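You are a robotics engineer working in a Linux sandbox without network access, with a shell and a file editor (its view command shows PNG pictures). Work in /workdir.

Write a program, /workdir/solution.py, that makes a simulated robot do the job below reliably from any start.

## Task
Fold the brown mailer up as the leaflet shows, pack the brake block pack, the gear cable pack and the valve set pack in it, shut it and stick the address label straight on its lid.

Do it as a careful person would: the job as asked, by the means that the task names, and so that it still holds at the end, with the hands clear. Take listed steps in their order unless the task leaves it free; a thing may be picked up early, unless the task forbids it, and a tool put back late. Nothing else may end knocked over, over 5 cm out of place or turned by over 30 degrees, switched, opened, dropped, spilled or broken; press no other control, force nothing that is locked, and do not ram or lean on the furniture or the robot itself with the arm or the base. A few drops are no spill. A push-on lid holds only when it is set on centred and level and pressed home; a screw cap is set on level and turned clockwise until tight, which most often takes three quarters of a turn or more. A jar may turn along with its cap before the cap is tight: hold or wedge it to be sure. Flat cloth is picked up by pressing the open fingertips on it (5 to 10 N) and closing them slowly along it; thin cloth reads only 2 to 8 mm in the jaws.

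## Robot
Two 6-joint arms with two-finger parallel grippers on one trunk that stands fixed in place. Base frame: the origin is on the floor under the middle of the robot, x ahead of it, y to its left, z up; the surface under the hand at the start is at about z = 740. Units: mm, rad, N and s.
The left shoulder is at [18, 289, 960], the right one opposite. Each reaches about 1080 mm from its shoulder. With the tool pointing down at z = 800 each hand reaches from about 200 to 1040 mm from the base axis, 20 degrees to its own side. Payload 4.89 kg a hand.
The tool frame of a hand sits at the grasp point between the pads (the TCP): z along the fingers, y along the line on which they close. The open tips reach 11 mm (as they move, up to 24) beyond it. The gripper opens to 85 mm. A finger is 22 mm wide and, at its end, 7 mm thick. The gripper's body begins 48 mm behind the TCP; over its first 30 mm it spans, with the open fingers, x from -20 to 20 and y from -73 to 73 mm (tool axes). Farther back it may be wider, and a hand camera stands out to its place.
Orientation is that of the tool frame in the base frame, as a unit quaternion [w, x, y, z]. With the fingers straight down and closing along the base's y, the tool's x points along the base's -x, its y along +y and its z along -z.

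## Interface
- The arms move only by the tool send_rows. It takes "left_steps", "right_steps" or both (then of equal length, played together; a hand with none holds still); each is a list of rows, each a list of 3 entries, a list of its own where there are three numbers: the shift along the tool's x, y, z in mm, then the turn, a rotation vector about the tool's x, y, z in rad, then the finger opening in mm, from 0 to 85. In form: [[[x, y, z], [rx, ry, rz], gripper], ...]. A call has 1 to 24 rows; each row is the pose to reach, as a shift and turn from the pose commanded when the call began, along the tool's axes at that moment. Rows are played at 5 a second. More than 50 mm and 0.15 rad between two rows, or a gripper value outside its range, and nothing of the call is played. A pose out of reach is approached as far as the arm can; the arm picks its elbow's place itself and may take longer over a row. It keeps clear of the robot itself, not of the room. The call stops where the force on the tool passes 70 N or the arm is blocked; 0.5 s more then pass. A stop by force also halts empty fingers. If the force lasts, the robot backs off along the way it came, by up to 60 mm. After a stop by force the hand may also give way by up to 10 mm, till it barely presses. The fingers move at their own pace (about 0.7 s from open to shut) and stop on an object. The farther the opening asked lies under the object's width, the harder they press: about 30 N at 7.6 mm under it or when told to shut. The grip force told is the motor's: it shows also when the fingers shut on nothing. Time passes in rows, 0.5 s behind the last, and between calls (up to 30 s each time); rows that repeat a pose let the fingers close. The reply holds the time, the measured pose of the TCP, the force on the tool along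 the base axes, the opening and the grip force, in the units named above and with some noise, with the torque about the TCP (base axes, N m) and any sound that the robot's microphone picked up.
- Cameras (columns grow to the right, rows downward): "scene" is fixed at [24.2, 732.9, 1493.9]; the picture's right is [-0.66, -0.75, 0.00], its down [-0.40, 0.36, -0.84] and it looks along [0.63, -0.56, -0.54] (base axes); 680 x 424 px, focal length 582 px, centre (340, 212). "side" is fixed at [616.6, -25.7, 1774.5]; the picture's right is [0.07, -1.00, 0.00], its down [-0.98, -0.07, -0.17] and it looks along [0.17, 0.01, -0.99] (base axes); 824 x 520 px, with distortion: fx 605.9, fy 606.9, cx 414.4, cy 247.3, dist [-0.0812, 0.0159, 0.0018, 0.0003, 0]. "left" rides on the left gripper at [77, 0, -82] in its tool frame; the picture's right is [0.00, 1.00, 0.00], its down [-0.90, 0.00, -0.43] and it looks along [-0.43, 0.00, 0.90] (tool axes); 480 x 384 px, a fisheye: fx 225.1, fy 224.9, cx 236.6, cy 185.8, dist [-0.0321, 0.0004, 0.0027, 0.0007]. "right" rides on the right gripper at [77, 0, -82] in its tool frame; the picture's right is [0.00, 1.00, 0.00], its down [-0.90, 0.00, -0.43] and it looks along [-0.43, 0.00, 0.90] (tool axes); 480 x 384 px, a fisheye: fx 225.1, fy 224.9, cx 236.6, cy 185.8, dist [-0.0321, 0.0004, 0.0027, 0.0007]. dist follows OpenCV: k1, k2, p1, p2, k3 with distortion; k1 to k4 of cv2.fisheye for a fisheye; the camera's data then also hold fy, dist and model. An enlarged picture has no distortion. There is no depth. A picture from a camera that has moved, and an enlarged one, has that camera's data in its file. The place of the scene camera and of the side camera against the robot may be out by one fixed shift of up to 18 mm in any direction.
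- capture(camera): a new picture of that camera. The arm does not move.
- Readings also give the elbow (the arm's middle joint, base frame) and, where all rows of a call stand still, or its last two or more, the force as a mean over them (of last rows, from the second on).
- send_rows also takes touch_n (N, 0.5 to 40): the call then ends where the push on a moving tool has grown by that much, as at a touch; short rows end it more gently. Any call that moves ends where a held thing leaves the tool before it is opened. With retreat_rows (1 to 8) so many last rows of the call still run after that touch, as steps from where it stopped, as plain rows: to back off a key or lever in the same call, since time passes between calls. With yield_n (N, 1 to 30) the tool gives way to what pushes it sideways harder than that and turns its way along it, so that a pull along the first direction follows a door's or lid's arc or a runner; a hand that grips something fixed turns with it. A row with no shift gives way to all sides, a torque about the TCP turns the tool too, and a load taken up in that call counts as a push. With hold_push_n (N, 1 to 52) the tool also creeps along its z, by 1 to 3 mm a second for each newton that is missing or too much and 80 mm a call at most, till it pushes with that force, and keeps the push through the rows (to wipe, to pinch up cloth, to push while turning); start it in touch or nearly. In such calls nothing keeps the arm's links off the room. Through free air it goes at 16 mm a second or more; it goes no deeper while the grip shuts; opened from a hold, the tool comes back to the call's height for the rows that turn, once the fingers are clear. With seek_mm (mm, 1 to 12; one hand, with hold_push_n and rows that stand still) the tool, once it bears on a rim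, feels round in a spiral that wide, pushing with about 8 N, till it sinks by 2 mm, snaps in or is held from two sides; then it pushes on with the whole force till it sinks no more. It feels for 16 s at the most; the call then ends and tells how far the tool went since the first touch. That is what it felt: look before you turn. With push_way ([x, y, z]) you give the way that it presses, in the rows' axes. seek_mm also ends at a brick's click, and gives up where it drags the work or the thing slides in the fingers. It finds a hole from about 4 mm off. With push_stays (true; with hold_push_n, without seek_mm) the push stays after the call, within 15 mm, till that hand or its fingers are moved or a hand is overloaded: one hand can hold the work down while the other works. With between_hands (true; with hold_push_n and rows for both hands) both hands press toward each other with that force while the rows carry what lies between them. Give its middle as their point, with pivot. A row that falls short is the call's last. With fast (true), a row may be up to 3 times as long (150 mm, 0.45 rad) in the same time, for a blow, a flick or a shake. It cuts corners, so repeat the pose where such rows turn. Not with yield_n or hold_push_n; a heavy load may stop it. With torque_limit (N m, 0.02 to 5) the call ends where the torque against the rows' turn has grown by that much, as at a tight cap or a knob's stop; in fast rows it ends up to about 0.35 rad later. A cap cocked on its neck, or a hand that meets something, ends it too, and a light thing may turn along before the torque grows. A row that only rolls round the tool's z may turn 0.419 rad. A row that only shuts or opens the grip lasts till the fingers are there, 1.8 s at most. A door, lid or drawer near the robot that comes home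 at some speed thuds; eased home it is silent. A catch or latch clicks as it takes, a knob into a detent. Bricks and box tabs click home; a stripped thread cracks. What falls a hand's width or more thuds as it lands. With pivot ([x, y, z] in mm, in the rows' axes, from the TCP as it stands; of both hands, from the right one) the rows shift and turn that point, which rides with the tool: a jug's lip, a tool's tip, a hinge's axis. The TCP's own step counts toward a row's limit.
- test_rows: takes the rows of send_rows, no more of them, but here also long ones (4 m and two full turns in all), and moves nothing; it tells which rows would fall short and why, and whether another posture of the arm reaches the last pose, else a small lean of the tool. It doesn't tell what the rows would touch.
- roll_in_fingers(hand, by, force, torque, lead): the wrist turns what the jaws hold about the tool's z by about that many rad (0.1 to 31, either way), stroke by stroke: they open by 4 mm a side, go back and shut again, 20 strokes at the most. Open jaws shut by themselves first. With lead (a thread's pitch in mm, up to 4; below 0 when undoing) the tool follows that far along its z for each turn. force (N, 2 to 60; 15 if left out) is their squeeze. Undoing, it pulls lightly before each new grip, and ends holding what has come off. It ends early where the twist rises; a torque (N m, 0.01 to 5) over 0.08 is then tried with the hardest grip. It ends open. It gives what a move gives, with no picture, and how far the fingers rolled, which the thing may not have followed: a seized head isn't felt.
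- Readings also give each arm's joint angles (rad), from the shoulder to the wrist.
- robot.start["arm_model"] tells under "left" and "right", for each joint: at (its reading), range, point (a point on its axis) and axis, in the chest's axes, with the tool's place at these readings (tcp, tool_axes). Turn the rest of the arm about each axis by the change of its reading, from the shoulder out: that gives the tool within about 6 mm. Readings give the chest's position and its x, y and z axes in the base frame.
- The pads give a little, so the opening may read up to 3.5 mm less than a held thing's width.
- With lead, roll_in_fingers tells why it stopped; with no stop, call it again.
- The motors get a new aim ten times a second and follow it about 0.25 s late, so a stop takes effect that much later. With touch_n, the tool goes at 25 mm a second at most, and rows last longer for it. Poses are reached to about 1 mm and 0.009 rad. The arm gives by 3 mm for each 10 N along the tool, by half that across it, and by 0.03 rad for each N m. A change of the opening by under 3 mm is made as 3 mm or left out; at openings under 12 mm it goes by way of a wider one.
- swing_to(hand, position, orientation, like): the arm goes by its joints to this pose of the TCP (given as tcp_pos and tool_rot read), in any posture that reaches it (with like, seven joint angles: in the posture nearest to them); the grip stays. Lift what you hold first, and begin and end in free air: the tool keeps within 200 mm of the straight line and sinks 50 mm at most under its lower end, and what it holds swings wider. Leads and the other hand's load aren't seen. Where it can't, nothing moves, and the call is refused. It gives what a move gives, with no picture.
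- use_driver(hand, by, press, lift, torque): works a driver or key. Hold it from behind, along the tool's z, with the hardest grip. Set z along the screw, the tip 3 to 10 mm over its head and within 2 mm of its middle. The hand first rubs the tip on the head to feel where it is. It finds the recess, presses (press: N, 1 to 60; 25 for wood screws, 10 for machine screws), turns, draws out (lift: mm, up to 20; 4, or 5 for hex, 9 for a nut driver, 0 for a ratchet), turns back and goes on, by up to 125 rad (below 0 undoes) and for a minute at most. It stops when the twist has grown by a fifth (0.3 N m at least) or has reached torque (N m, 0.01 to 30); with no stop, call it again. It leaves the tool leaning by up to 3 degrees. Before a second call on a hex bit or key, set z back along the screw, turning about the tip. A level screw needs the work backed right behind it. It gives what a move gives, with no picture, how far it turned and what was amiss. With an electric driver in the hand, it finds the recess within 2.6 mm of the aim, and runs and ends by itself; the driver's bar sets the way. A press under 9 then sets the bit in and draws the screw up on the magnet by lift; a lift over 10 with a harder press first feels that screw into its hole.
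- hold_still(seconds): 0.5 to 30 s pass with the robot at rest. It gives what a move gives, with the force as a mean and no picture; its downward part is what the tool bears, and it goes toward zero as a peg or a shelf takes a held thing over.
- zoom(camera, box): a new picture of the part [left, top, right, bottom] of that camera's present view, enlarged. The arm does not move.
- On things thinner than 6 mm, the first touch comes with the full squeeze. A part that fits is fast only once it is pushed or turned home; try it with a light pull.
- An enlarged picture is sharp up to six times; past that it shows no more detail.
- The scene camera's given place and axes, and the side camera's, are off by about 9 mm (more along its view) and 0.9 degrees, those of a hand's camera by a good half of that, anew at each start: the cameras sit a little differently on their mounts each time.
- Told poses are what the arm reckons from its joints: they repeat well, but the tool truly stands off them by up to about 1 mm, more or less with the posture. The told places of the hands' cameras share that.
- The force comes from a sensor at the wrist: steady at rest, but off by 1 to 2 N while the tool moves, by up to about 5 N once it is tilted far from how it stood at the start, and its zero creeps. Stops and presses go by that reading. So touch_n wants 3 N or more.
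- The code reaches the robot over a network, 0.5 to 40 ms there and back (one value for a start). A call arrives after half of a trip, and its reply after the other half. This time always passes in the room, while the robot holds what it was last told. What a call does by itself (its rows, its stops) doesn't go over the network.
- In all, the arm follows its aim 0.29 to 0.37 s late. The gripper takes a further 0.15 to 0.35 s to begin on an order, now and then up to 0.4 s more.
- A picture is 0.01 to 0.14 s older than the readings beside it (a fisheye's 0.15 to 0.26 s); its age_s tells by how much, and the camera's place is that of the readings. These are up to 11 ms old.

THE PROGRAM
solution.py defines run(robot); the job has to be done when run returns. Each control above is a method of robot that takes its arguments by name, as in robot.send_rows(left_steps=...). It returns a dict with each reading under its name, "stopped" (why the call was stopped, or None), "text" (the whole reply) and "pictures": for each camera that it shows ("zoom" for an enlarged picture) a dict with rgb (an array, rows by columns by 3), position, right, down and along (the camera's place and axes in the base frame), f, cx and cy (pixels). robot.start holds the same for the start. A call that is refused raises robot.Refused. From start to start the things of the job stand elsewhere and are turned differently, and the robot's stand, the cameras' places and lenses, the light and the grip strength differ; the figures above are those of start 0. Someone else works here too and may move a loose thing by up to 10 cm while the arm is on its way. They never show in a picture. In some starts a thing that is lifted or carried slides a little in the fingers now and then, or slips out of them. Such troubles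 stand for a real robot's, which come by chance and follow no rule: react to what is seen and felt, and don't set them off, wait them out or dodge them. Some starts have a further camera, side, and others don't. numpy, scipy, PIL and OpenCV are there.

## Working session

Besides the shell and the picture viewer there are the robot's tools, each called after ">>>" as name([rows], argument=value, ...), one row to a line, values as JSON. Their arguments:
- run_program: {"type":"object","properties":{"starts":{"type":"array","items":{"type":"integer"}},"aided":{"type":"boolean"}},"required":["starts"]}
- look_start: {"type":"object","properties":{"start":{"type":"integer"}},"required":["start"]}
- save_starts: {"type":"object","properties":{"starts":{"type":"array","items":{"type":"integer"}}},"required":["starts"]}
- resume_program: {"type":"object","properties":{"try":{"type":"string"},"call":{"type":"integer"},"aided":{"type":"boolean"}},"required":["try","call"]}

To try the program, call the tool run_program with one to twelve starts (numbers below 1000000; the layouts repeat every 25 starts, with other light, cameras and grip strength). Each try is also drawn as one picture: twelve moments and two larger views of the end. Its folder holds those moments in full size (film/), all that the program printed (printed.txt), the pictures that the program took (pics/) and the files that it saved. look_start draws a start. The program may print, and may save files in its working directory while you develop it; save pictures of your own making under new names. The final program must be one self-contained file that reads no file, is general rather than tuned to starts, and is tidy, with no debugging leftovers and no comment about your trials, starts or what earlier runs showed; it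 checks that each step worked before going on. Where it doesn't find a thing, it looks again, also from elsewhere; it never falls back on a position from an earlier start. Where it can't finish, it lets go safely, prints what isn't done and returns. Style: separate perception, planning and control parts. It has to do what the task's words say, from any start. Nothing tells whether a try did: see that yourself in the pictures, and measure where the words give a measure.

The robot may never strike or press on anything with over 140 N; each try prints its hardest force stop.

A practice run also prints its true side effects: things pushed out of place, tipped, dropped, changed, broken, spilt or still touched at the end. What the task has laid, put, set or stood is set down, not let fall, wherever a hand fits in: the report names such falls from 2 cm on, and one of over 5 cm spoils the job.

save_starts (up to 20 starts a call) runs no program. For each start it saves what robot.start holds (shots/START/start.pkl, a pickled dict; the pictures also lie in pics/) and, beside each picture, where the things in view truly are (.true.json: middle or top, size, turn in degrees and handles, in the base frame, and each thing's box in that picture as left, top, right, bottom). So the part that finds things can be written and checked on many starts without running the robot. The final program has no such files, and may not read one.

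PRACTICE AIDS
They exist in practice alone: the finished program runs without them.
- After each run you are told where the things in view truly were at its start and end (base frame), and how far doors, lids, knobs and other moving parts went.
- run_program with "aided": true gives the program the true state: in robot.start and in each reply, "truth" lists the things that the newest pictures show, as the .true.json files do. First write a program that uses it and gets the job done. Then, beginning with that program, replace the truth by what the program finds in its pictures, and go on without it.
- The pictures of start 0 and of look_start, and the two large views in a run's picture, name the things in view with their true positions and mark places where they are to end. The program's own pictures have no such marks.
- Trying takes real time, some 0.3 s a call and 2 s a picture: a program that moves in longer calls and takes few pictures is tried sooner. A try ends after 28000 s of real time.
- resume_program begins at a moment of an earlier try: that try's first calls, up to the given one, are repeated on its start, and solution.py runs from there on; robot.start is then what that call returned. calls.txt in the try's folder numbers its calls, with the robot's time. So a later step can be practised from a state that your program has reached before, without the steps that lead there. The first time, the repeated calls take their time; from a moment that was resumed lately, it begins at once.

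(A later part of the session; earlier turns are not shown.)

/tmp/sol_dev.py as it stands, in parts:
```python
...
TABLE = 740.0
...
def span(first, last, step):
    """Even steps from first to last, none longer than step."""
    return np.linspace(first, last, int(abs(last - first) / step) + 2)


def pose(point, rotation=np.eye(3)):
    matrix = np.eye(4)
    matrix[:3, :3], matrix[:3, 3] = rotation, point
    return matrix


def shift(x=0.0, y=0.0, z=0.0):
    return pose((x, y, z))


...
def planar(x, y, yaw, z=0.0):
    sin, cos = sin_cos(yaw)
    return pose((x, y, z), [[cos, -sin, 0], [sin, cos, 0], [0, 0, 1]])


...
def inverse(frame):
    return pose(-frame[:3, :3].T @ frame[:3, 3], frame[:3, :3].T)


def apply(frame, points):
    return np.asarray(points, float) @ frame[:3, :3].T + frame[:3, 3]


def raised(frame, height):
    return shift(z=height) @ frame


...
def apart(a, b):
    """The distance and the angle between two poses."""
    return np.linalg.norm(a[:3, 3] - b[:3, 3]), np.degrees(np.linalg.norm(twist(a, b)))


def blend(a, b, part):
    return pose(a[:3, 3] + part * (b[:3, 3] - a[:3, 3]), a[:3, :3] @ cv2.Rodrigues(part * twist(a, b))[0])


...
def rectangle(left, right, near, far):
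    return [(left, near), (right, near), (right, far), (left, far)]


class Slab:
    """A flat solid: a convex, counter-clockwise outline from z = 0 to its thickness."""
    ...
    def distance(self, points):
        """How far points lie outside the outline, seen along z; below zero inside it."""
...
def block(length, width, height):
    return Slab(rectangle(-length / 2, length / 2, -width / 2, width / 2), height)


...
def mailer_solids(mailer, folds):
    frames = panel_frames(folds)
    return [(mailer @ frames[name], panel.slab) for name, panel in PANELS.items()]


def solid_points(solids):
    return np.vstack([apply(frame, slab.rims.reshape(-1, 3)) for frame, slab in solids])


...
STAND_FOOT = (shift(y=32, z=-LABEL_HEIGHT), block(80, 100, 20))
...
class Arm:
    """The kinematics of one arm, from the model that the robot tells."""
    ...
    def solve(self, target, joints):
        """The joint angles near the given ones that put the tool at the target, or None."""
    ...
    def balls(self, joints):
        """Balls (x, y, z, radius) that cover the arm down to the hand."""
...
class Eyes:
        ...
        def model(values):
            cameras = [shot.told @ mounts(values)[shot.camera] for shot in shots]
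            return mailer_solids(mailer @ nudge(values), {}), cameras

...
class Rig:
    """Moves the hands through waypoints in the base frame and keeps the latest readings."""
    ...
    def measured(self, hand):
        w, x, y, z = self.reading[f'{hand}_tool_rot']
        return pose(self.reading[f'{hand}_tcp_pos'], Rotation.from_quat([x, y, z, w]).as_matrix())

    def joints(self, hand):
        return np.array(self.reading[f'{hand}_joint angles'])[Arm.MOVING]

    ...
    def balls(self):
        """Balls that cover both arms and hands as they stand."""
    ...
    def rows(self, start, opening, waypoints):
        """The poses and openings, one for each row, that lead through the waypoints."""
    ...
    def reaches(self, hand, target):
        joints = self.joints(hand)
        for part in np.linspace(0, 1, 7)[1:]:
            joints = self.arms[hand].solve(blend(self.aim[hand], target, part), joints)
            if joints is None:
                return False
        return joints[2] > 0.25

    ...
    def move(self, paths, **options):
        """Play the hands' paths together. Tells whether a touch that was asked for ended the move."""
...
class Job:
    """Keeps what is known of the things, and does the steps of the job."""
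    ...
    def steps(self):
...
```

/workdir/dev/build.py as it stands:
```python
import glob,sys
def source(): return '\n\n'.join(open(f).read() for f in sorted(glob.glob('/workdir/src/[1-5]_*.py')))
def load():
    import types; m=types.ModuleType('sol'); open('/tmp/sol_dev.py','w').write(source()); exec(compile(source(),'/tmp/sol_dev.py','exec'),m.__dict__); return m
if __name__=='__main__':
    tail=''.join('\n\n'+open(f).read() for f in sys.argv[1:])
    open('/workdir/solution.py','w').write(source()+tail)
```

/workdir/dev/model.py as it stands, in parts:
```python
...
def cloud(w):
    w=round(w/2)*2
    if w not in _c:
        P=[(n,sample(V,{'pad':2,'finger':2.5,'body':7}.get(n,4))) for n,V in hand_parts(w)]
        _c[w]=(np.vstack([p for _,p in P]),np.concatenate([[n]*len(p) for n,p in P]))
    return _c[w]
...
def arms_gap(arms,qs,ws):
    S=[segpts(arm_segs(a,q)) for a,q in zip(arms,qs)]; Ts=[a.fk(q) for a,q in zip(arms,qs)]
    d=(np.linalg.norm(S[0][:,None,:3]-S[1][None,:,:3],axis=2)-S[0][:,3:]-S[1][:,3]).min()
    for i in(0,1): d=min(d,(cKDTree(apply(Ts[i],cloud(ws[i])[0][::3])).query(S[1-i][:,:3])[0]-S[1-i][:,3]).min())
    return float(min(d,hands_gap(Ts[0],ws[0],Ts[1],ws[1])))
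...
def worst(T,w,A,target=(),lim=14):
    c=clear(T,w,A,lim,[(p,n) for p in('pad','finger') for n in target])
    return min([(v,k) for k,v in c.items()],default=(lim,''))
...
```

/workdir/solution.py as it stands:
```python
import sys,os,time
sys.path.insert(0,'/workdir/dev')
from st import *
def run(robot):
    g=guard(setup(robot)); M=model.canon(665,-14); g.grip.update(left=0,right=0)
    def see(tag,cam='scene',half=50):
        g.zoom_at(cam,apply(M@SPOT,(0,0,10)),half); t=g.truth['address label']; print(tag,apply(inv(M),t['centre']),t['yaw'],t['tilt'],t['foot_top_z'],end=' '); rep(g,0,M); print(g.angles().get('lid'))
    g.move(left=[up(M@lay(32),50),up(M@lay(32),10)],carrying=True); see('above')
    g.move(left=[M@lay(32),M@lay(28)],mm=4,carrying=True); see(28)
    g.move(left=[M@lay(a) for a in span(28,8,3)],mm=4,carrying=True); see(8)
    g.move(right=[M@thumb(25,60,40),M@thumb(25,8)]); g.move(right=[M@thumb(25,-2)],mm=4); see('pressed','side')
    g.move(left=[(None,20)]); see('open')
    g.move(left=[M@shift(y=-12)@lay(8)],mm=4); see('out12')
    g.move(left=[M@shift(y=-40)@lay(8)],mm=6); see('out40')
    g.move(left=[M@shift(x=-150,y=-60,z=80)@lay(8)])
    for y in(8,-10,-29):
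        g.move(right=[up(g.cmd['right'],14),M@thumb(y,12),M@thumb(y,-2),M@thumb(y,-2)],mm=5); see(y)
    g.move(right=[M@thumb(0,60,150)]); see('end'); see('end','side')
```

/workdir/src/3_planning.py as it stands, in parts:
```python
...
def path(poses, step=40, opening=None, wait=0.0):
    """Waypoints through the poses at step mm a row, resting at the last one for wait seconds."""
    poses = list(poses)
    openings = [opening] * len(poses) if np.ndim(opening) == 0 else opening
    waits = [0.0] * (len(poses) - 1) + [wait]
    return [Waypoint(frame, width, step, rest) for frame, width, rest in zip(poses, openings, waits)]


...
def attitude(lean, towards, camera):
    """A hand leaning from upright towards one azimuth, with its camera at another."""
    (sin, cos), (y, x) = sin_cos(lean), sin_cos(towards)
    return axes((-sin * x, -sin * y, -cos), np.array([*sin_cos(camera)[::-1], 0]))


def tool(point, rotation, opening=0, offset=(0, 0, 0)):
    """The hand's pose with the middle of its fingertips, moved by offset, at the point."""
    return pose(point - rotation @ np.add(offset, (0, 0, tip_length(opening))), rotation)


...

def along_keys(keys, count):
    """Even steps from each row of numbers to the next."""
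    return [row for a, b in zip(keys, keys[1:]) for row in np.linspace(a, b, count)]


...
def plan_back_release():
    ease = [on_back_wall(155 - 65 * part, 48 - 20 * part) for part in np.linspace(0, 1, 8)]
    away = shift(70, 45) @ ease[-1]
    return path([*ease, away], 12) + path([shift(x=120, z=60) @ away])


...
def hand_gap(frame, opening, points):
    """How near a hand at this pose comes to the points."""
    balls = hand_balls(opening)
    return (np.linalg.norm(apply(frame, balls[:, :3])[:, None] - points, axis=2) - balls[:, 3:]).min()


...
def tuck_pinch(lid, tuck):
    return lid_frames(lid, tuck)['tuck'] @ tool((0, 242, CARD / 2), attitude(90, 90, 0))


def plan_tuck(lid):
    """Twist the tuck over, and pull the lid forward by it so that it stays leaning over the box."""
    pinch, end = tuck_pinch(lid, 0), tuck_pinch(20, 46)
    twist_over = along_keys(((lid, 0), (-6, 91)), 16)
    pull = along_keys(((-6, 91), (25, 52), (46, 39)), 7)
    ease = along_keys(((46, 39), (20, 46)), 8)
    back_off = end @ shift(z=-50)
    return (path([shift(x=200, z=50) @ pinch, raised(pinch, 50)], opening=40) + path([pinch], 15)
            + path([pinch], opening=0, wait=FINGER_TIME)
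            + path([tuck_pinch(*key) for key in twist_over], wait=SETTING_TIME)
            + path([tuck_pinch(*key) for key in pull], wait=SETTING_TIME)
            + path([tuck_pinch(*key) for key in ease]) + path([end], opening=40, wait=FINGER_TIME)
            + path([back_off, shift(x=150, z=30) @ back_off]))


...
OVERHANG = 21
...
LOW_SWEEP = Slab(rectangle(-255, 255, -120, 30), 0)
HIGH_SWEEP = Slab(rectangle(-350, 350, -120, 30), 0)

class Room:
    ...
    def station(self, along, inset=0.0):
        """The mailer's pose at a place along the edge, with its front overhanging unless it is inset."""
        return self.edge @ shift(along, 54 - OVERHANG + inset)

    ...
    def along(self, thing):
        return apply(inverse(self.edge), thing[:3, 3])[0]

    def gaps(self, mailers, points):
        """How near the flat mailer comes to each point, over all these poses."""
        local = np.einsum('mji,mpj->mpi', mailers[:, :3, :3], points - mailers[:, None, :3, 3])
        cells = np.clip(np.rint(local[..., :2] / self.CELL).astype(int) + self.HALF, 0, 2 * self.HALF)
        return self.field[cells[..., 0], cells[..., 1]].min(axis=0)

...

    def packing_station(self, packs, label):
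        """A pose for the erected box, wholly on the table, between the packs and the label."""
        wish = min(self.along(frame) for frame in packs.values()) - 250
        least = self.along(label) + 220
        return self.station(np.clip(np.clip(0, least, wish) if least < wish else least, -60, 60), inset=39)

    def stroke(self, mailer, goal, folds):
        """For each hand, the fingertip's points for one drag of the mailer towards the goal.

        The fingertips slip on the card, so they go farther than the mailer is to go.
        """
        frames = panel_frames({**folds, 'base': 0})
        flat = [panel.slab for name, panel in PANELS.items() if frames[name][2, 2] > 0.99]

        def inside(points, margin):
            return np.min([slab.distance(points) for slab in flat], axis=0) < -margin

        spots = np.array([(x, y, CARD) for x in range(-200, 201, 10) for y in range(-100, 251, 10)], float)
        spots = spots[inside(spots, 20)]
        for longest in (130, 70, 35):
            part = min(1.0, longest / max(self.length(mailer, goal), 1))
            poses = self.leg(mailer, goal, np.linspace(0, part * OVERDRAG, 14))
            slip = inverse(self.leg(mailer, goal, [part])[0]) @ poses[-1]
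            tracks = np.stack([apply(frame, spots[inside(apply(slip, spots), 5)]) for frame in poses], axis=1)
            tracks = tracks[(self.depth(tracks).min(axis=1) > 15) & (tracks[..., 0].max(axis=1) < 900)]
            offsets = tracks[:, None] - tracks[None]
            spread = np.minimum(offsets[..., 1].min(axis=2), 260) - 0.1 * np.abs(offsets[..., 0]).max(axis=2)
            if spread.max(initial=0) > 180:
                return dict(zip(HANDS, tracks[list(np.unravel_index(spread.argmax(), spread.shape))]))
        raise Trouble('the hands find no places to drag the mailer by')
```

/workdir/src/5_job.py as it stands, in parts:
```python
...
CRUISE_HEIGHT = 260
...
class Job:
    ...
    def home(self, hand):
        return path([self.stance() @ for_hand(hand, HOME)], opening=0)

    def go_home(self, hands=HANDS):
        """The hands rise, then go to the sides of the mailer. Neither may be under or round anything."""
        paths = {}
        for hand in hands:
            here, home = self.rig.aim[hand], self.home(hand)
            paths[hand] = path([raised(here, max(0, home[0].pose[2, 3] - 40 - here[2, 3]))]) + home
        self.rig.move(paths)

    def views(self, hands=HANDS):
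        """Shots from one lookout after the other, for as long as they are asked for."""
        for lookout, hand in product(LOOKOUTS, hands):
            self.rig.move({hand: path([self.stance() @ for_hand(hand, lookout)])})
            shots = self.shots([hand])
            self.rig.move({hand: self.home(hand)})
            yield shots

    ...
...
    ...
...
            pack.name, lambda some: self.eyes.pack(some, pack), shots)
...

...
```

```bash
    def bring_to_edge(self):
        route, blocking = self.room.plan(self.mailer, self.packs, self.label)
        self.station = route[-1]
        for _ in range(TRIES):
            if not blocking:
                break
            sweep = self.room.sweep(route)
            for pack in sorted(blocking, key=lambda pack: -self.room.along(self.packs[pack])):
                self.shove(pack, lambda spot: not self.room.in_the_way(
                    route, sweep, solid_points([(spot, pack.slab)]), 28))
            self.go_home()
            self.look()
            route, blocking = self.room.plan(self.mailer, self.packs, self.label, [self.room.along(self.station)])
        for goal in route[1:-1]:
            self.drag(goal, lambda: self.room.length(self.mailer, goal) < 25)
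        self.seat()

    def seated(self):
        """Whether both sides of the mailer are as far over the edge as at its station."""
        sides = np.array([(-142, -55, 0), (142, -55, 0)])
        along, depth, _ = np.abs(apply(inverse(self.station) @ self.mailer, sides) - sides).max(axis=0)
        return along < 12 and depth < 6 if self.room.depth(self.station[:3, 3]) < 54 else max(along, depth) < 18

    def seat(self):
        """Bring the mailer to its station, if it is not there."""
        if self.folds.get('front wall', 0) < 60:
            self.drag(self.station, self.seated)
            return
        for _ in range(TRIES):
            if self.seated():
                return
            self.slide()
        raise Trouble('the mailer does not stay where it is put')

    def drag(self, goal, arrived):
        """Drag the flat mailer with two fingertips."""
        for _ in range(4 * TRIES):
            if arrived():
                return
            tracks = self.room.stroke(self.mailer, goal, self.folds)
            poses = {hand: [fingertip(point, DOWN, attitude(10, 180, 180)) for point in track]
                     for hand, track in tracks.items()}
            self.rig.move({hand: path([raised(poses[hand][0], z) for z in (110, 30)]) for hand in HANDS})
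            self.rig.move({hand: path([raised(poses[hand][0], 2)], 10) for hand in HANDS})
            self.rig.move({hand: path([raised(poses[hand][0], -4)], 3, wait=0.4)
                           + path([raised(frame, -4) for frame in poses[hand]], wait=0.4)
                           + path([raised(poses[hand][-1], 15)], 10) for hand in HANDS})
            self.mailer = self.room.leg(self.mailer, goal, [min(1, 110 / self.room.length(self.mailer, goal))])[0]
            self.go_home()
            self.look([{'base': 0}] if self.folds.get('base') else [])
        raise Trouble('the mailer does not follow the fingers')

    def slide(self):
        """Slide the mailer to its station by its front wall."""
        here, there = self.mailer @ FRONT_PINCH, self.station @ FRONT_PINCH
        self.rig.move({'right': path([raised(here, 130), raised(here, 35)], opening=44)})
        if not self.rig.feel('right', here):
            self.rig.grip('right', 0)
            if self.rig.width('right') > 1:
                self.rig.move({'right': path([there], 15, wait=0.4)})
                self.mailer = self.station
            self.rig.grip('right', 44)
        self.go_home()
        self.look()

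    def cruise(self, hand, target, opening):
        """Go to a pose from above, passing over the open lid."""
        here = self.rig.aim[hand]
        height = TABLE + (CRUISE_HEIGHT if self.folds.get('back wall', 0) > 10 > self.folds.get('lid', 0) else 120)
        over = [raised(frame, max(0, height - frame[2, 3])) for frame in (here, target)]
        if np.linalg.norm((target - here)[:2, 3]) < 30:
            over = []
        self.rig.move({hand: path([*over, target], opening=[None] * len(over[:1]) + [opening] * len(over[1:]) + [opening])})

    def free_for_hand(self, frame, opening):
        """Whether the right hand reaches the pose, and can come down to it clear of the mailer."""
        points = solid_points(mailer_solids(self.mailer, self.folds))[::3]
        points = points[points[:, 2] > TABLE + 12]
        ends = [frame, raised(frame, CRUISE_HEIGHT + TABLE - frame[2, 3])]
        return (all(self.rig.reaches('right', end) for end in ends)
                and (not len(points) or all(hand_gap(blend(*ends, part), opening, points) > 8
                                            for part in np.linspace(0, 1, 8))))

    def sight(self, pack):
        """Look for a pack from where the right hand is. Tells whether it lies where it was thought to."""
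        before, shots = self.packs[pack], self.shots(['right'])
        found = self.eyes.pack(shots, pack, around(before))
        self.packs[pack] = found if found is not None else self.find(
            pack.name, lambda some: self.eyes.pack(some, pack), shots)
        return found is not None and min(self.room.length(before, end) for end in grips(pack, found)) < 25

    def shove(self, pack, suits):
        """Drag a pack with the fingertips until it lies at a place that suits."""
        for _ in range(2 * TRIES):
            start = self.packs[pack]
            if suits(start):
                return
            press = next((frame for frame in shoving_poses(pack, start) if self.free_for_hand(frame, 0)), None)
            if press is None:
                raise Trouble(f'the {pack.name} is out of reach')
            self.cruise('right', raised(press, 70), 0)
            if not self.sight(pack):
                continue
            flat = [solid for solid in mailer_solids(self.mailer, self.folds) if solid[0][2, 2] > 0.99]
            start, press = self.packs[pack], shift(*(self.packs[pack] - start)[:3, 3]) @ press
            spot = self.room.parking(pack, self.packs, flat, suits)
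            way = (spot - start)[:3, 3]
            way *= min(1 + 12 / np.linalg.norm(way), 70 / np.linalg.norm(way))
            self.rig.move({'right': path([raised(press, 20)])})
            idle = self.rig.lift_force('right')
            if self.rig.feel('right', raised(press, -5)):
                self.rig.bear_down('right', 9, idle)
                end = shift(*way * OVERDRAG) @ self.rig.aim['right']
                self.rig.move({'right': path([end], 10, wait=0.4)})
                self.packs[pack] = shift(*way) @ start
            self.rig.move({'right': path([raised(self.rig.aim['right'], 75)], 20)})
            self.sight(pack)
        raise Trouble(f'the {pack.name} does not follow the fingers')

    # ---- Folding

    def play(self, hand, waypoints, side='right'):
        """Run a path that is given in the mailer's frame, mirrored if it is for the left side."""
        waypoints = [point._replace(pose=for_hand(side, point.pose)) for point in waypoints]
        self.rig.move({hand: placed(self.mailer, waypoints)})

    def confirm(self, hand):
        """Look once more, with this hand's camera, just before the mailer is worked on."""
        before = self.mailer
        self.look([{'base': 0}] if self.folds.get('base') else [], [hand])
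        distance, angle = apart(before, self.mailer)
        if distance > 10 or angle > 4:
            raise Trouble('the mailer has moved')

    def hold(self, hold, side='right'):
        """Press the mailer on the table with the hand from the other side."""
        hand, spot = OTHER[side], self.mailer @ for_hand(side, hold.pose)
        self.rig.move({hand: path([raised(spot, 130), raised(spot, 70)], opening=hold.opening)})
        idle = self.rig.lift_force(hand)
        if not self.rig.feel(hand, raised(spot, -6)) or self.rig.measured(hand)[2, 3] > spot[2, 3] + 8:
            raise Trouble('the mailer is not under the fingers')
        self.rig.bear_down(hand, hold.force, idle)

    def back_off(self):
        """Take both hands off whatever they are at, and out of the way."""
        pinching = [hand for hand in HANDS if self.rig.opening[hand] == 0 and self.rig.width(hand) > 1]
        for hand in pinching:
            self.rig.grip(hand, self.rig.width(hand) + 25)
        self.rig.move({hand: path([self.rig.aim[hand] @ shift(z=-70)], 15) for hand in HANDS
                       if self.rig.aim[hand][2, 3] < TABLE + 200 or hand in pinching} or {'left': self.home('left')})
        self.go_home()

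    def work(self, action, outcomes, wanted):
        """Do an action on the mailer until the wanted folds are seen to lie in their ranges.

        outcomes are the changes of its folds that the action may bring, the intended one first.
        """
        for _ in range(TRIES):
            self.seat()
            try:
                action()
                self.go_home()
            except Trouble as trouble:
                print(f'Starting a step over: {trouble}')
                self.back_off()
            self.look(outcomes)
            amiss = [name for name, (low, high) in wanted.items() if not low <= self.folds.get(name, 0) <= high]
            if not amiss:
                return
        raise Trouble(f'the {amiss[0]} stands at {self.folds.get(amiss[0], 0):.0f} degrees')

    def held(self, hold, plan, side='right'):
        """An action: one hand holds the mailer down while the other runs the path that plan gives."""
        def action():
            self.hold(hold, side)
            self.confirm(side)
            self.play(side, plan(), side)
        return action

    def fold_front_wall(self):
        self.work(self.held(BACK_WALL_HOLD, plan_back_crease),
                  [{'base': 28, 'back wall': 28}, {'base': 0, 'back wall': 28}], {'back wall': (18, 50)})
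        self.work(self.held(FLAT_HOLD, plan_front_wall),
                  [{'base': 0, 'front wall': 87, **both('front ear', -24)}, {'base': 0, 'front wall': 45}, {'base': 0}],
                  {'front wall': (74, 100)})

    def fold_back_wall(self):
        def press_over():
            self.held(SIDE_HOLD, lambda: plan_back_wall(self.folds['back wall']))()
            self.play('left', plan_lid_recline())
            self.hold(SIDE_HOLD)
            self.play('right', plan_back_release())

        self.work(self.held(BASE_HOLD, lambda: plan_back_lift(self.folds['back wall'])),
                  [{'back wall': 41}], {'back wall': (34, 70)})
        self.work(press_over, [{'back wall': 90, 'lid': -21, **both('back ear', -29)}, {'back wall': 90, 'lid': 0},
                               {'back wall': 65}], {'back wall': (76, 100), 'lid': (-35, -8)})

    def fold_ears(self):
        for side in ('right', 'left'):
            back, front = f'{side} back ear', f'{side} front ear'
            self.work(self.held(INSIDE_HOLD, plan_ears, side),
                      [{back: 82, front: 82, 'back wall': 83, 'front wall': 82}, {back: 82}, {front: 82}],
                      {back: (60, 110), front: (60, 110)})

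    def fold_side_walls(self):
        for side in ('right', 'left'):
            outer, top, inner = (f'{side} {name}' for name in ('outer wall', 'wall top', 'inner wall'))

            def crease():
                splayed = min(self.folds['front wall'], self.folds['back wall']) < 86
                return (plan_uprighting() if splayed and side == 'right' else []) + plan_side_crease()

            def fold_over():
                self.rig.heard = ''
                self.held(FIRM_INSIDE_HOLD, lambda: plan_side_wall(self.folds[outer]), side)()
                for _ in range(2):
                    self.play(side, plan_side_latch(), side)
                    if 'click' in self.rig.heard:
                        break

            self.work(self.held(FIRM_INSIDE_HOLD, crease, side),
                      [{outer: 30, 'front wall': 87, 'back wall': 87}], {outer: (22, 60)})
            self.work(fold_over, [{outer: 90, top: 86, inner: 93, f'{side} front ear': 90, f'{side} back ear': 90},
                                  {outer: 48, top: 45, inner: 60}, {outer: 48}],
                      {outer: (82, 98), top: (70, 105), inner: (75, 110)})

    # ---- Packing

    def grip_for(self, pack, frame):
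        """The pack's pose as seen from an end from which the hand can take it, or None."""
        return next((end for end in grips(pack, frame)
                     if self.free_for_hand(end @ pack_grip(pack), pack.width + 18)), None)

    def pick(self, pack):
        """Take a pack from the table. Gives the pose at which it lay."""
        for _ in range(2 * TRIES):
            self.shove(pack, lambda spot: self.grip_for(pack, spot) is not None)
            self.cruise('right', raised(self.grip_for(pack, self.packs[pack]) @ pack_grip(pack), 60), pack.width + 18)
            end = self.grip_for(pack, self.packs[pack]) if self.sight(pack) else None
            if end is None:
                continue
            grip = end @ pack_grip(pack)
            self.rig.move({'right': path([raised(grip, 25)], 20)})
            if not self.rig.feel('right', grip):
                self.rig.grip('right', pack.width - 8)
                if self.holds(pack):
                    self.carried = pack
                    return end
                self.rig.grip('right', pack.width + 18)
            self.rig.move({'right': path([raised(grip, 60)], 20)})
        raise Trouble(f'the {pack.name} is not to be gripped')

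    def holds(self, pack):
        return self.rig.squeeze('right') > 5 and abs(self.rig.width('right') - pack.width) < 5

    def put_in(self, pack):
        start = inverse(self.mailer) @ self.pick(pack)
        self.play('right', path([frame @ pack_grip(pack) for frame in plan_carry(pack, start)], 30))
        if self.holds(pack):
            self.confirm('left')
            above, inside = (frame @ pack_grip(pack) for frame in (above_slot(pack), pack_in_box(pack)))
            self.play('right', path([above, blend(above, inside, 0.7)], 12))
            self.rig.feel('right', self.mailer @ inside)
            self.rig.grip('right', pack.width + 5)
            self.carried = None
            self.play('right', path([above], 15) + path([tool((0, -10, 130), attitude(0, 0, -90))]))
        self.carried = None

    def is_in(self, pack):
        frame = self.eyes.pack(self.shots(['right']), pack, around(self.mailer, 90), CARD)
        if frame is None:
            return False
        x, y, _ = np.abs(solid_points([(inverse(self.mailer) @ frame, pack.slab)])).max(axis=0)
        return x < 88 and y < 58

    def pack_all(self):
        self.station = self.room.packing_station(self.packs, self.label)
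        for pack in PACKS:
            for _ in range(TRIES):
                self.seat()
                self.put_in(pack)
                done = self.is_in(pack)
                self.go_home()
                if done:
                    del self.packs[pack]
                    break
                self.look()
                self.packs[pack] = self.find(pack.name, lambda some: self.eyes.pack(some, pack), self.shots())
            else:
                raise Trouble(f'the {pack.name} is not in the box')
        self.look()

    # ---- Shutting

    def fold_lid(self):
        def upright():
            self.play('right', path([raised(WALL_PINCH, 90), raised(WALL_PINCH, 30)], opening=40))
            self.confirm('left')
            self.play('right', path([WALL_PINCH], 10) + path([WALL_PINCH], opening=0, wait=FINGER_TIME))
            self.play('left', plan_lid_uprighting(self.folds['lid']) + plan_lid_release())
            self.play('right', path([WALL_PINCH], opening=40, wait=FINGER_TIME) + path([raised(WALL_PINCH, 70)]))

        def wing(side):
            def action():
                self.play(OTHER[side], plan_lid_pinch(self.folds['lid']), side)
                self.confirm(side)
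                self.play(side, plan_wing(), side)
                self.play(OTHER[side], plan_lid_release(), side)
            return action

        self.work(upright, [{'lid': 0}], {'lid': (-10, 12)})
        for side in ('right', 'left'):
            name = f'{side} wing'
            self.work(wing(side), [{name: 91}, {name: 50}], {name: (80, 110)})
        self.work(self.held(RIM_HOLD, lambda: plan_tuck(self.folds['lid'])),
                  [{'lid': 20, 'tuck': 46}, {'tuck': 46}], {'lid': (8, 45), 'tuck': (32, 90)})

    def shut_lid(self):
        self.work(self.held(RIM_HOLD, lambda: plan_shutting(self.folds['lid'], self.folds['tuck'])),
                  [{'lid': 91, 'tuck': 90}, {'lid': 70, 'tuck': 90}, {'lid': 48, 'tuck': 70}], {'lid': (86, 96)})

    # ---- Labelling

    def take_label(self):
        for _ in range(2 * TRIES):
            before = self.label
            self.cruise('left', over_thing(before, 170), 30)
            self.label = self.find('label', self.eyes.label_on_stand, self.shots(['left']), ['left'])
            if apart(before, self.label)[0] > 25:
                continue
            self.rig.move({'left': placed(self.label, plan_label_nip())})
            self.rig.move({'left': placed(self.label, plan_label_peel())})
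            return
        raise Trouble('the label is not to be gripped')

    def stick_label(self):
        self.take_label()
        spot = self.mailer @ LABEL_SPOT
        self.rig.move({'left': path([raised(spot @ laying(LABEL_DROOP), 50)], 30)})
        self.confirm('right')
        spot = self.mailer @ LABEL_SPOT
        self.rig.move({'left': placed(spot, path([raised(laying(LABEL_DROOP), 10)], 15)
                                      + path(map(laying, span(LABEL_DROOP, 8, 3)), 4))})
        self.rig.move({'right': placed(spot, path([shift(x=40) @ thumb(25, 60), thumb(25, 8)])
                                       + path([thumb(25, -2)], 4, wait=0.6))})
        self.rig.move({'left': placed(spot, path([raised(laying(8), 3)], opening=20, wait=FINGER_TIME)
                                      + path([shift(y=-40, z=3) @ laying(8)], 6)
                                      + path([shift(-150, -60, 80) @ laying(8)]))})
        self.rig.move({'right': placed(spot, plan_dabs())})
        self.go_home()
        self.look([{'lid': 91}])
        label = self.eyes.label_near(self.shots(), self.mailer @ LABEL_SPOT, ON_TABLE)
        if label is None or abs(yaw_of(inverse(self.mailer) @ label)) > 8:
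            raise Trouble('the label is not seen to lie straight on the lid')

    def let_go(self):
        """End safely: set down what is carried, and take the hands clear."""
        if self.carried is not None and self.holds(self.carried):
            here = self.rig.aim['right']
            self.rig.feel('right', raised(here, TABLE + 24 - here[2, 3]))
            self.rig.grip('right', self.carried.width + 8)
        self.back_off()


def run(robot):
    job = Job(robot)
    steps = job.steps()
    for index, (_, step) in enumerate(steps):
        try:
            step()
        except (Trouble, robot.Refused) as trouble:
            print(f'Stopped: {trouble}. Not done: {", ".join(name for name, _ in steps[index:])}.')
            try:
                job.let_go()
            except (Trouble, robot.Refused) as more:
                print(f'The hands could not be taken clear: {more}.')
            return
    print('The mailer is folded, packed, shut and labelled.')
E
cat > dev/t6.py <<'E'
import sys,json,time,pickle; sys.path.insert(0,'/workdir/dev')
import build,numpy as np,cv2; S=build.load()
L=json.load(open('/workdir/dev/layouts.json'))
class R: pass
def err(T,v,sym=360): return 'NONE' if T is None else f'{T[0,3]-v[0]:.0f},{T[1,3]-v[1]:.0f},{(S.yaw_of(T)-v[3]+sym/2)%sym-sym/2:.0f}'
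ims=[]
for i in map(int,sys.argv[1:]):
    r=R(); r.start=pickle.load(open(f'/workdir/shots/{i}/start.pkl','rb')); g=S.Rig(r); e=S.Eyes(); l=L[str(i)]; t=time.time()
    sh=[e.shot(c,r.start['pictures'][c],g.balls()) for c in('left','right','scene')]
    print(i,err(e.flat_mailer(sh),l['brown mailer']),'| lab',err(e.label_on_stand(sh[:2]),l['address label']),'|',*[err(e.pack(sh[:2],p),l[p.name],180) for p in S.PACKS],round(time.time()-t,1))
    for s in sh[:2]:
        v=S.card_look(s).vote; im=np.clip(s.rgb[...,::-1]*190,0,255); im[v==0]=im[v==0]*.6+(70,0,0); im[v>0]=im[v>0]*.6+(0,90,0); ims.append(im.astype(np.uint8))
cv2.imwrite('/workdir/pics/t.png',np.vstack([np.hstack(ims[k:k+3]) for k in(0,3)]))
E
python3 dev/t6.py 0 19 12 $(seq 1 11) 13 14 15 16 17 18 20 21 22 23 24
```

```text
0 -2,-10,0 | lab NONE | NONE -4,-3,-2 NONE 2.5
19 -7,-9,0 | lab NONE | -11,1,-1 -1,1,-2 -6,6,-1 2.2
12 11,4,1 | lab NONE | -4,-3,-4 -3,-2,0 NONE 2.1
1 15,-4,-1 | lab NONE | -6,2,2 1,-12,1 -5,-12,13 2.2
2 15,19,2 | lab NONE | 1,4,-1 2,2,-2 NONE 2.1
3 -4,-15,2 | lab NONE | 8,-8,-1 NONE NONE 2.1
4 3,-2,0 | lab NONE | -3,0,1 3,-10,-2 -0,-1,-0 2.2
5 3,-11,0 | lab NONE | -7,-1,-0 7,0,-6 NONE 2.2
6 NONE | lab NONE | -10,5,22 -12,9,-0 NONE 2.2
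7 -1,1,-3 | lab NONE | -0,6,1 -4,3,-3 NONE 2.2
8 5,17,0 | lab NONE | 6,-2,0 12,-2,-0 NONE 2.0
9 13,-10,1 | lab NONE | -2,-4,1 NONE NONE 2.1
10 6,-24,1 | lab NONE | -3,-2,-0 -3,-2,-0 1,0,3 2.1
11 0,12,4 | lab NONE | 9,-3,1 2,-5,0 -3,-6,-0 2.1
13 -2,19,-5 | lab NONE | 0,-3,-2 3,-9,-3 -22,18,23 2.1
14 NONE | lab NONE | 1,-5,-3 -3,-6,0 NONE 2.1
15 -3,-14,-2 | lab NONE | 1,0,1 3,2,6 1,1,-3 2.1
16 -3,2,-2 | lab NONE | 5,-3,0 10,-5,1 NONE 2.0
17 5,-3,-5 | lab NONE | -6,-5,-1 -1,-3,-3 NONE 2.0
18 10,6,1 | lab NONE | 5,4,-1 8,5,0 1,6,-0 2.3
20 -168,-773,-154 | lab NONE | 9,-3,-1 -0,6,-1 NONE 2.5
21 -6,-1,0 | lab NONE | -1,-4,-2 -12,-4,-2 -14,2,26 2.4
22 -3,13,-2 | lab NONE | 7,-0,-1 3,1,-1 3,0,-2 2.5
23 2,-12,0 | lab NONE | -1,-2,0 -2,-1,1 NONE 2.4
24 9,-31,0 | lab NONE | 0,4,0 7,-6,-4 NONE 2.7
```

View /workdir/pics/t.png

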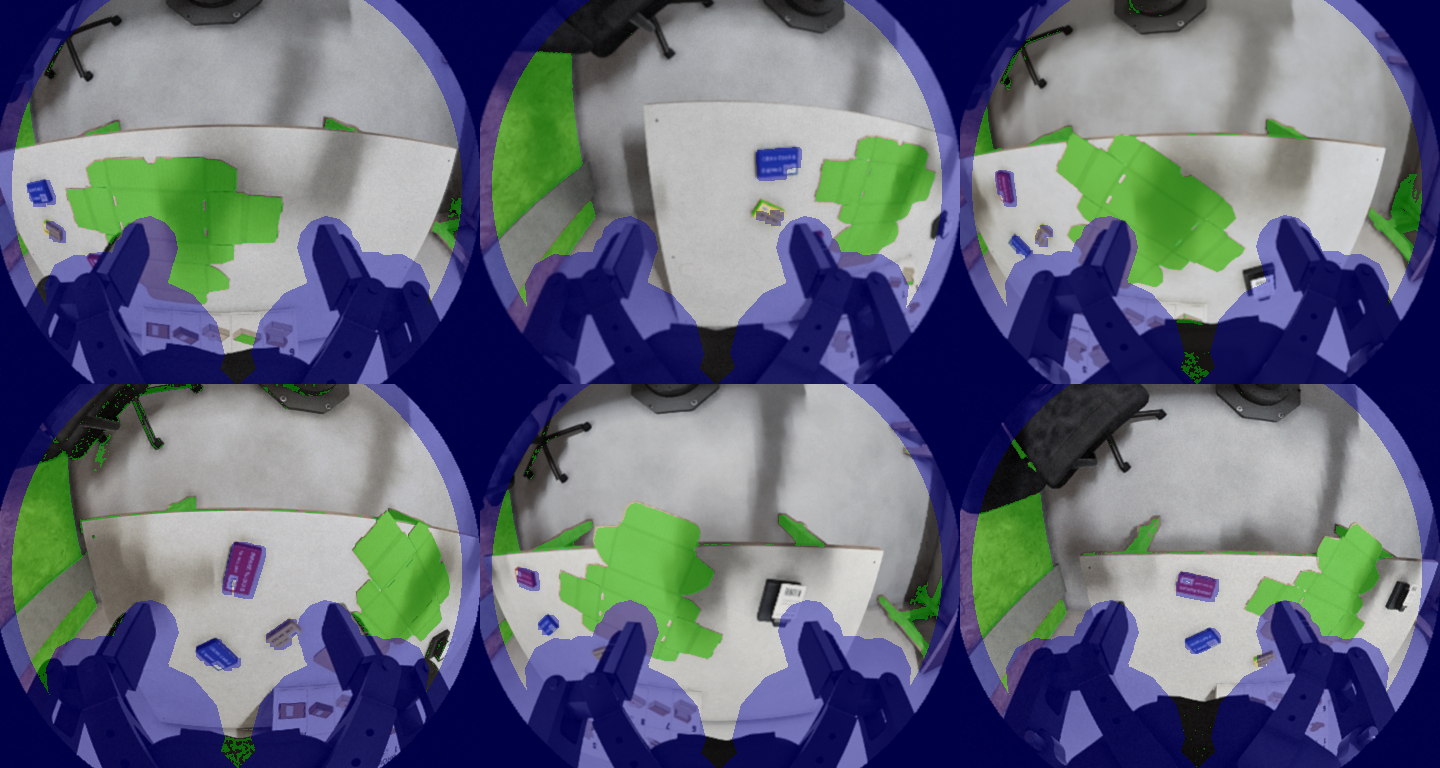

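```bash
cd /workdir; cat > dev/dry.py <<'E'
"""Kinematic dry run with scripted eyes: reach, hand-hand, hand-thing clearances."""
import sys,json,time,pickle,inspect; sys.path.insert(0,'/workdir/dev')
import build,numpy as np,model; S=build.load()
from scipy.spatial import cKDTree
from scipy.spatial.transform import Rotation as Rot
L=json.load(open('/workdir/dev/layouts.json'))
class Robot:
    class Refused(Exception): pass
    def __init__(s,i):
        s.start=pickle.load(open(f'/workdir/shots/{i}/start.pkl','rb')); s.r=dict(s.start); s.r['text']='heard: click'
        s.arm={h:S.Arm(s.start,h) for h in S.HANDS}; s.q={h:np.array(s.start[h+'_joint angles'])[S.Arm.MOVING] for h in S.HANDS}
        s.T={h:S.Rig(s).measured(h) for h in S.HANDS}; s.w={h:85 for h in S.HANDS}; s.log=[]; s.calls=0; s.rows=0
    def hold_still(s,seconds): s.calls+=1; return s.r
    def send_rows(s,**k):
        s.calls+=1; T0=dict(s.T); n=len(k.get('left_steps') or k['right_steps']); s.rows+=n+2.5; assert n<=24
        tag='/'.join([f.function for f in inspect.stack(0)[3:] if f.filename.startswith('/tmp/sol') and f.function not in('run','play','action','<lambda>','work')][:2])
        for j in range(n):
            sp={}
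            for h in S.HANDS:
                sp[h]=0
                if h+'_steps' in k:
                    p,r,w=k[h+'_steps'][j]; T=T0[h]@S.pose(p,Rot.from_rotvec(r).as_matrix()); d,a=S.apart(s.T[h],T); assert d<=50 and a<=8.59,(d,a,tag)
                    s.T[h],s.w[h],sp[h]=T,w,d; q=s.arm[h].solve(T,s.q[h]); assert q is not None,tag; s.q[h]=q
            s.log.append([tag,dict(s.T),dict(s.w),sp,s.job.mailer,dict(s.job.folds),None,{p:f for p,f in s.job.packs.items() if p is not s.job.carried},dict(s.q)])
        s.r=dict(s.r)
        for h in S.HANDS:
            x,y,z,w=Rot.from_matrix(s.T[h][:3,:3]).as_quat(); s.r[h+'_tool_rot']=[w,x,y,z]; s.r[h+'_tcp_pos']=s.T[h][:3,3]
            s.r[h+'_joint angles']=np.insert(s.q[h],2,0); s.r[h+'_grip_width']=s.w[h]
        return s.r
def dry(i,full=True):
    l=L[str(i)]; e=min((590,640,690),key=lambda v:abs(v-l['edge'][1])); P=lambda v,z=740:S.planar(v[0],v[1],v[3],z)
    rb=Robot(i); job=rb.job=S.Job(rb); g=job.rig; lab=P(l['address label'],800); npic=[0]
    def who(): return [f.function for f in inspect.stack(0)[2:4]][0]
    def feel(h,T,force=4):
        w=who(); p=S.apply(T,(0,0,24))
        if w=='feel_edge':
            a=g.aim[h]
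            if p[0]-a[0,3]>50: g.move({h:S.path([S.shift(x=e-11-a[0,3])@a],8)}); return True
            if p[0]>e-11: return True
        hit=w in('hold','shove'); g.move({h:S.path([S.raised(T,5*hit)],8)}); return hit
    g.feel=feel; g.bear_down=lambda *a:None; job.holds=lambda p:True; job.is_in=lambda p:True
    g.width=lambda h:3 if who()=='slide' else g.opening[h]
    def shots(c=S.HANDS): npic[0]+=len(c); return []
    job.shots=shots; E=job.eyes; E.shot=lambda *a:None
    E.flat_mailer=lambda s:P(l['brown mailer']); E.calibrate=lambda s,m:m; E.label_on_stand=lambda s,a=None:lab; E.label_near=lambda s,f,*a:f
    E.pack=lambda s,p,*a:job.packs.get(p,P(l[p.name]))
    def mailer(s,near,G,loose):
        for r in rb.log:
            if r[6] is None and len(G)>1: r[6]=G[0]
        return near,G[0]
    E.mailer=mailer; t=time.time(); out=''
    for n,f in job.steps():
        try: f()
        except S.Trouble as x: out=f'FAILED {n}: {x}'; break
    sh=sum(r[0].startswith('shove') for r in rb.log)
    print(i,out,'calls',rb.calls,'time',round(rb.rows*.2),'pics',npic[0],'shove rows',sh,'y',job.station[1,3].round() if job.station is not None else '',round(time.time()-t))
    W={}
    def note(k,v,lim):
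        if v<lim: W[k]=min(W.get(k,99),round(float(v)))
    arms=[model.Arm(rb.start,h) for h in S.HANDS]
    for n,(tag,T,w,sp,M,A,B,packs,q) in enumerate(rb.log):
        if max(sp.values())<.5 or M is None: continue
        if np.linalg.norm(T['left'][:3,3]-T['right'][:3,3])<380 and n%2: note(tag+':arms',model.arms_gap(arms,[q[h] for h in S.HANDS],[w[h] for h in S.HANDS]),10)
        for h in S.HANDS:
            if sp[h]<.5: continue
            C,N=model.cloud(w[h]); C=S.apply(T[h],C[::3]); N=N[::3]
            if C[:,2].min()>965: continue
            def gap(solids,K=C):
                o=99
                for F,sl in solids:
                    Q=S.apply(S.inverse(F),K); dz=np.abs(Q[:,2]-sl.thickness/2)-sl.thickness/2
                    k=(dz<15)&(Q[:,:2]>sl.corners.min(0)-15).all(1)&(Q[:,:2]<sl.corners.max(0)+15).all(1)
                    if k.any(): o=min(o,np.hypot(np.maximum(sl.distance(Q[k]),0),np.maximum(dz[k],0)).min())
                return o
            k=(C[:,0]>e)&(N!='pad')&(N!='finger')
            if k.any(): note(f'{tag}:{h[0]}:table',C[k,2].min()-740,8)
            if 'label' not in tag: note(f'{tag}:{h[0]}:stand',gap([(lab@S.STAND_FOOT[0],S.STAND_FOOT[1]),(lab@S.shift(y=12,z=-60),S.block(50,100,60))]),12)
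            near=sorted(packs,key=lambda p:S.apart(packs[p],T[h])[0])[1 if tag.split('/')[0] in('pick','shove','feel','grip') or 'pick' in tag or 'shove' in tag else 0:]
            note(f'{tag}:{h[0]}:pack',gap([(packs[p],p.slab) for p in near]),6)
            if sp[h]>21 and 'drag' not in tag and (full or any(x in tag for x in('put_in','pick','shove','label','slide','feel_edge'))):
                v=max(gap(S.mailer_solids(M,F)) for F in(A,B or A))
                if v<4: note(f'{tag}:{h[0]}:mailer@{np.round(S.apply(S.inverse(M)@T[h],(0,0,24))).astype(int).tolist() if full else ""}',v,4)
    if W: print('   ',W)
if __name__=='__main__':
    for a in sys.argv[1:]: dry(int(a.rstrip('f')),a.endswith('f'))
E
python3 dev/dry.py 0f
```

```text
0  calls 194 time 632 pics 73 shove rows 0 y 19.0 6
    {'fold_over/fold_side_walls:arms': 10, 'stick_label:r:mailer@[18, 25, 69]': 4, 'stick_label:arms': 8}
```

```bash
cd /workdir; export OMP_NUM_THREADS=1 OPENBLAS_NUM_THREADS=1; (python3 dev/dry.py $(seq 1 12) > /tmp/a.txt 2>&1 &  python3 dev/dry.py $(seq 13 24) > /tmp/b.txt 2>&1; wait); cat /tmp/a.txt /tmp/b.txt | sed "s/'stick_label:r:mailer@': 4, //; s/'fold_over\/fold_side_walls:arms': 10,\? \?//" | grep -v "{'stick_label:arms': [0-9]*}" | cut -c1-330
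```

```text
1  calls 200 time 645 pics 75 shove rows 16 y 31.0 6
    {'fold_over/fold_side_walls:arms': 9, 'stick_label:arms': 6}
2  calls 202 time 650 pics 75 shove rows 0 y -0.0 8
3  calls 193 time 634 pics 73 shove rows 0 y 49.0 5
4  calls 225 time 698 pics 89 shove rows 54 y 59.0 9
5  calls 210 time 656 pics 81 shove rows 54 y 30.0 8
    {'fold_over/fold_side_walls:arms': 9, 'stick_label:arms': 8}
6  calls 188 time 617 pics 71 shove rows 0 y 43.0 5
7  calls 206 time 646 pics 77 shove rows 56 y 60.0 17
8  calls 199 time 638 pics 75 shove rows 16 y 6.0 5
9  calls 207 time 665 pics 79 shove rows 0 y 0.0 7
    {'fold_ears:l:stand': 11, 'stick_label:arms': 8}
10  calls 194 time 630 pics 73 shove rows 0 y -32.0 5
11  calls 190 time 621 pics 71 shove rows 0 y 17.0 6
    {'fold_ears:l:stand': 0, 'stick_label:arms': 6}
Starting a step over: a path is out of reach of the right arm
12 FAILED put the packs in: the valve set pack is out of reach calls 159 time 483 pics 60 shove rows 39 y 60.0 6
    {'fold_over/fold_side_walls:arms': 9}
13  calls 200 time 639 pics 77 shove rows 36 y 60.0 7
14  calls 201 time 644 pics 75 shove rows 17 y -20.0 7
    {'fold_over/fold_side_walls:arms': 9, 'stick_label:arms': 6}
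15  calls 220 time 667 pics 85 shove rows 95 y 0.0 9
    {'fold_over/fold_side_walls:arms': 9, 'stick_label:arms': 8}
16  calls 194 time 631 pics 73 shove rows 0 y 23.0 5
17  calls 202 time 648 pics 77 shove rows 16 y 0.0 8
18  calls 196 time 640 pics 73 shove rows 0 y 0.0 5
19  calls 192 time 631 pics 73 shove rows 0 y 24.0 6
20  calls 208 time 654 pics 81 shove rows 40 y 24.0 8
Starting a step over: a path is out of reach of the right arm
Starting a step over: a path is out of reach of the right arm
21  calls 222 time 677 pics 87 shove rows 53 y 33.0 10
22  calls 198 time 643 pics 73 shove rows 0 y -5.0 5
23  calls 193 time 631 pics 73 shove rows 0 y 0.0 6
24  calls 210 time 674 pics 81 shove rows 0 y 60.0 7
```

```bash
cd /workdir; export OMP_NUM_THREADS=1; python3 - <<'E'
f='src/3_planning.py'; s=open(f).read()
s=s.replace("HIGH_SWEEP = Slab(rectangle(-350, 350, -120, 30), 0)","HIGH_SWEEP = Slab([(-350, -120), (350, -120), (350, 30), (270, 190), (-270, 190), (-350, 30)], 0)")
open(f,'w').write(s)
f='dev/dry.py'; s=open(f).read()
s=s.replace("    g.feel=feel;","""    ck=g.check
    def check(rows):
        try: ck(rows)
        except S.Trouble as x:
            h='left' if 'left' in str(x) else 'right'; q=g.joints(h)
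            for n,(T,w) in enumerate(rows[h]):
                q2=g.arms[h].solve(T,q)
                if q2 is None: break
                q=q2
            print('   ',x,[f.function for f in inspect.stack(0)[2:6]],n,len(rows[h]),S.apply(S.inverse(job.mailer)@T,(0,0,24)).round(),T[:3,3].round(),np.round(q,2).tolist()); raise
    g.check=check
    g.feel=feel;""")
open(f,'w').write(s)
E
python3 dev/dry.py 11 12 21 | cut -c1-260
```

```text
11  calls 210 time 656 pics 81 shove rows 54 y 17.0 7
    {'fold_over/fold_side_walls:arms': 9, 'stick_label:r:mailer@': 4, 'stick_label:arms': 6}
    a path is out of reach of the right arm ['play', 'press_over', 'work', 'fold_back_wall'] 14 19 [107. 108.  30.] [ 843. -160.  789.] [0.06, 1.43, 0.1, 1.03, 1.2, -1.51]
Starting a step over: a path is out of reach of the right arm
12 FAILED put the packs in: the valve set pack is out of reach calls 159 time 483 pics 60 shove rows 39 y 60.0 6
    {'fold_over/fold_side_walls:arms': 9}
    a path is out of reach of the right arm ['play', 'press_over', 'work', 'fold_back_wall'] 13 19 [ 97. 102.  30.] [ 836. -135.  789.] [0.09, 1.41, 0.15, 1.07, 1.19, -1.49]
Starting a step over: a path is out of reach of the right arm
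    a path is out of reach of the right arm ['play', 'action', 'work', 'fold_lid'] 17 106 [  0.  54. 240.] [ 816.   33. 1004.] [0.34, 1.03, 0.37, 1.4, 1.57, -1.23]
Starting a step over: a path is out of reach of the right arm
21  calls 222 time 677 pics 87 shove rows 53 y 33.0 11
    {'fold_over/fold_side_walls:arms': 10, 'stick_label:r:mailer@': 4, 'stick_label:arms': 8}
```

```bash
cd /workdir; export OMP_NUM_THREADS=1; python3 - <<'E'
f='src/3_planning.py'; s=open(f).read()
s=s.replace('''    away = shift(70, 45) @ ease[-1]
    return path([*ease, away], 12) + path([shift(x=120, z=60) @ away])''','''    away = tool((115, 95, 30), attitude(36, 25, 0))
    return path([*ease, shift(25, 16) @ ease[-1], away], 12) + path([shift(x=100, z=60) @ away], 22)''')
s=s.replace('''def along_keys(''','''def drawn_back(frame, height):
    """The hand drawn back along its own axis until it is at least this high over the table."""
    return frame @ shift(z=min(0, (TABLE + height - frame[2, 3]) / min(frame[2, 2], -0.5)))


def along_keys(''')
s=s.replace("path([shift(x=200, z=50) @ pinch, raised(pinch, 50)], opening=40)","path([shift(x=200, z=42) @ pinch, raised(pinch, 42)], opening=40)")
a=s.index('    def packing_station('); b=s.index('    def stroke(')
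s=s[:a]+'''    def packing_stations(self, packs, label):
        """Poses for the erected box, wholly on the table, the best placed between packs and label first."""
        by_packs = min(self.along(frame) for frame in packs.values()) - 250
        by_label = self.along(label) + 220
        places = sorted(range(-60, 61, 10), key=lambda along: max(0, along - by_packs)
                        + 3 * max(0, by_label - along) + 0.2 * abs(along))
        return [self.station(along, inset=OVERHANG + 10) for along in places]

'''+s[b:]
open(f,'w').write(s)
f='src/5_job.py'; s=open(f).read()
a=s.index('        paths = {}\n        for hand in hands:'); b=s.index('    def views(')
s=s[:a]+'''        self.rig.move({hand: path([drawn_back(self.rig.aim[hand], 170)]) + self.home(hand) for hand in hands})

'''+s[b:]
a=s.index('    def cruise('); b=s.index('    def sight(')
s=s[:a]+'''    def cruise(self, hand, target, opening):
        """Go to a pose from above, passing over the open lid."""
        here = self.rig.aim[hand]
        if np.linalg.norm((target - here)[:2, 3]) > 30:
            height = CRUISE_HEIGHT if self.folds.get('back wall', 0) > 10 > self.folds.get('lid', 0) else 130
            self.rig.move({hand: path([drawn_back(here, height)])
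                           + path([drawn_back(target, height), target], opening=opening)})
        else:
            self.rig.move({hand: path([target], opening=opening)})

    def free_for_hand(self, frame, opening):
        """Whether the right hand reaches the pose, and can come down to it clear of the mailer."""
        points = solid_points(mailer_solids(self.mailer, self.folds))[::3]
        points = points[points[:, 2] > TABLE + 12]
        way = [frame, *(drawn_back(raised(frame, 70), height) for height in span(100, CRUISE_HEIGHT, 40))]
        return (all(hand_gap(place, opening, points) > 8 for place in way)
                and all(self.rig.reaches('right', place) for place in (way[0], way[1], way[-1])))

'''+s[b:]
s=s.replace('''        self.station = self.room.packing_station(self.packs, self.label)
''','''        highest = raised(tuck_pinch(0, 0), 50)
        self.station = max(self.room.packing_stations(self.packs, self.label),
                           key=lambda station: self.rig.reaches('right', station @ highest))
''')
open(f,'w').write(s)
f='src/3_planning.py'; s=open(f).read()
s=s.replace("    return (np.linalg.norm(apply(frame, balls[:, :3])[:, None] - points, axis=2) - balls[:, 3:]).min()","    gaps = np.linalg.norm(apply(frame, balls[:, :3])[:, None] - points, axis=2) - balls[:, 3:]\n    return gaps.min(initial=np.inf)")
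open(f,'w').write(s)
E
python3 - <<'E'
import sys; sys.path.insert(0,'/workdir/dev')
import build,model,numpy as np; S=build.load()
A={'back wall':90,'lid':-22,'front wall':85,'right back ear':-30}
W=S.plan_back_release()[7:]
for a,b in zip(W,W[1:]): print([model.worst(S.blend(a.pose,b.pose,t),0,A) for t in(.25,.5,.75,1)])
E
python3 dev/dry.py 12 21 7 4 | cut -c1-260
```

```text
[(-1.5, 'knuckle/lid'), (-1.5, 'knuckle/lid'), (-1.5, 'knuckle/lid'), (-1.5, 'knuckle/lid')]
[(-1.5, 'knuckle/right lid wing'), (-1.5, 'knuckle/right lid wing'), (-1.5, 'knuckle/right lid wing'), (5.8, 'knuckle/right lid wing')]
[(11.3, 'pad/right back ear'), (14, ''), (14, ''), (14, '')]
    a path is out of reach of the right arm ['shove', 'bring_to_edge', 'dry', '<module>'] 5 11 [ -78. -234.   22.] [1044. -155.  783.] [0.15, 1.48, 0.18, 2.1, 1.63, 0.14]
12 FAILED bring the mailer to the edge of the table: a path is out of reach of the right arm calls 29 time 56 pics 11 shove rows 24 y -45.0 2
21  calls 226 time 703 pics 87 shove rows 53 y 20.0 10
    {'fold_over/fold_side_walls:arms': 9, 'stick_label:r:mailer@': 4, 'stick_label:arms': 6}
7  calls 206 time 646 pics 77 shove rows 56 y 60.0 17
    {'fold_over/fold_side_walls:arms': 9, 'stick_label:r:mailer@': 4, 'stick_label:arms': 8}
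4  calls 225 time 698 pics 89 shove rows 54 y 60.0 12
    {'fold_over/fold_side_walls:arms': 10, 'stick_label:r:mailer@': 4, 'stick_label:arms': 8}
```

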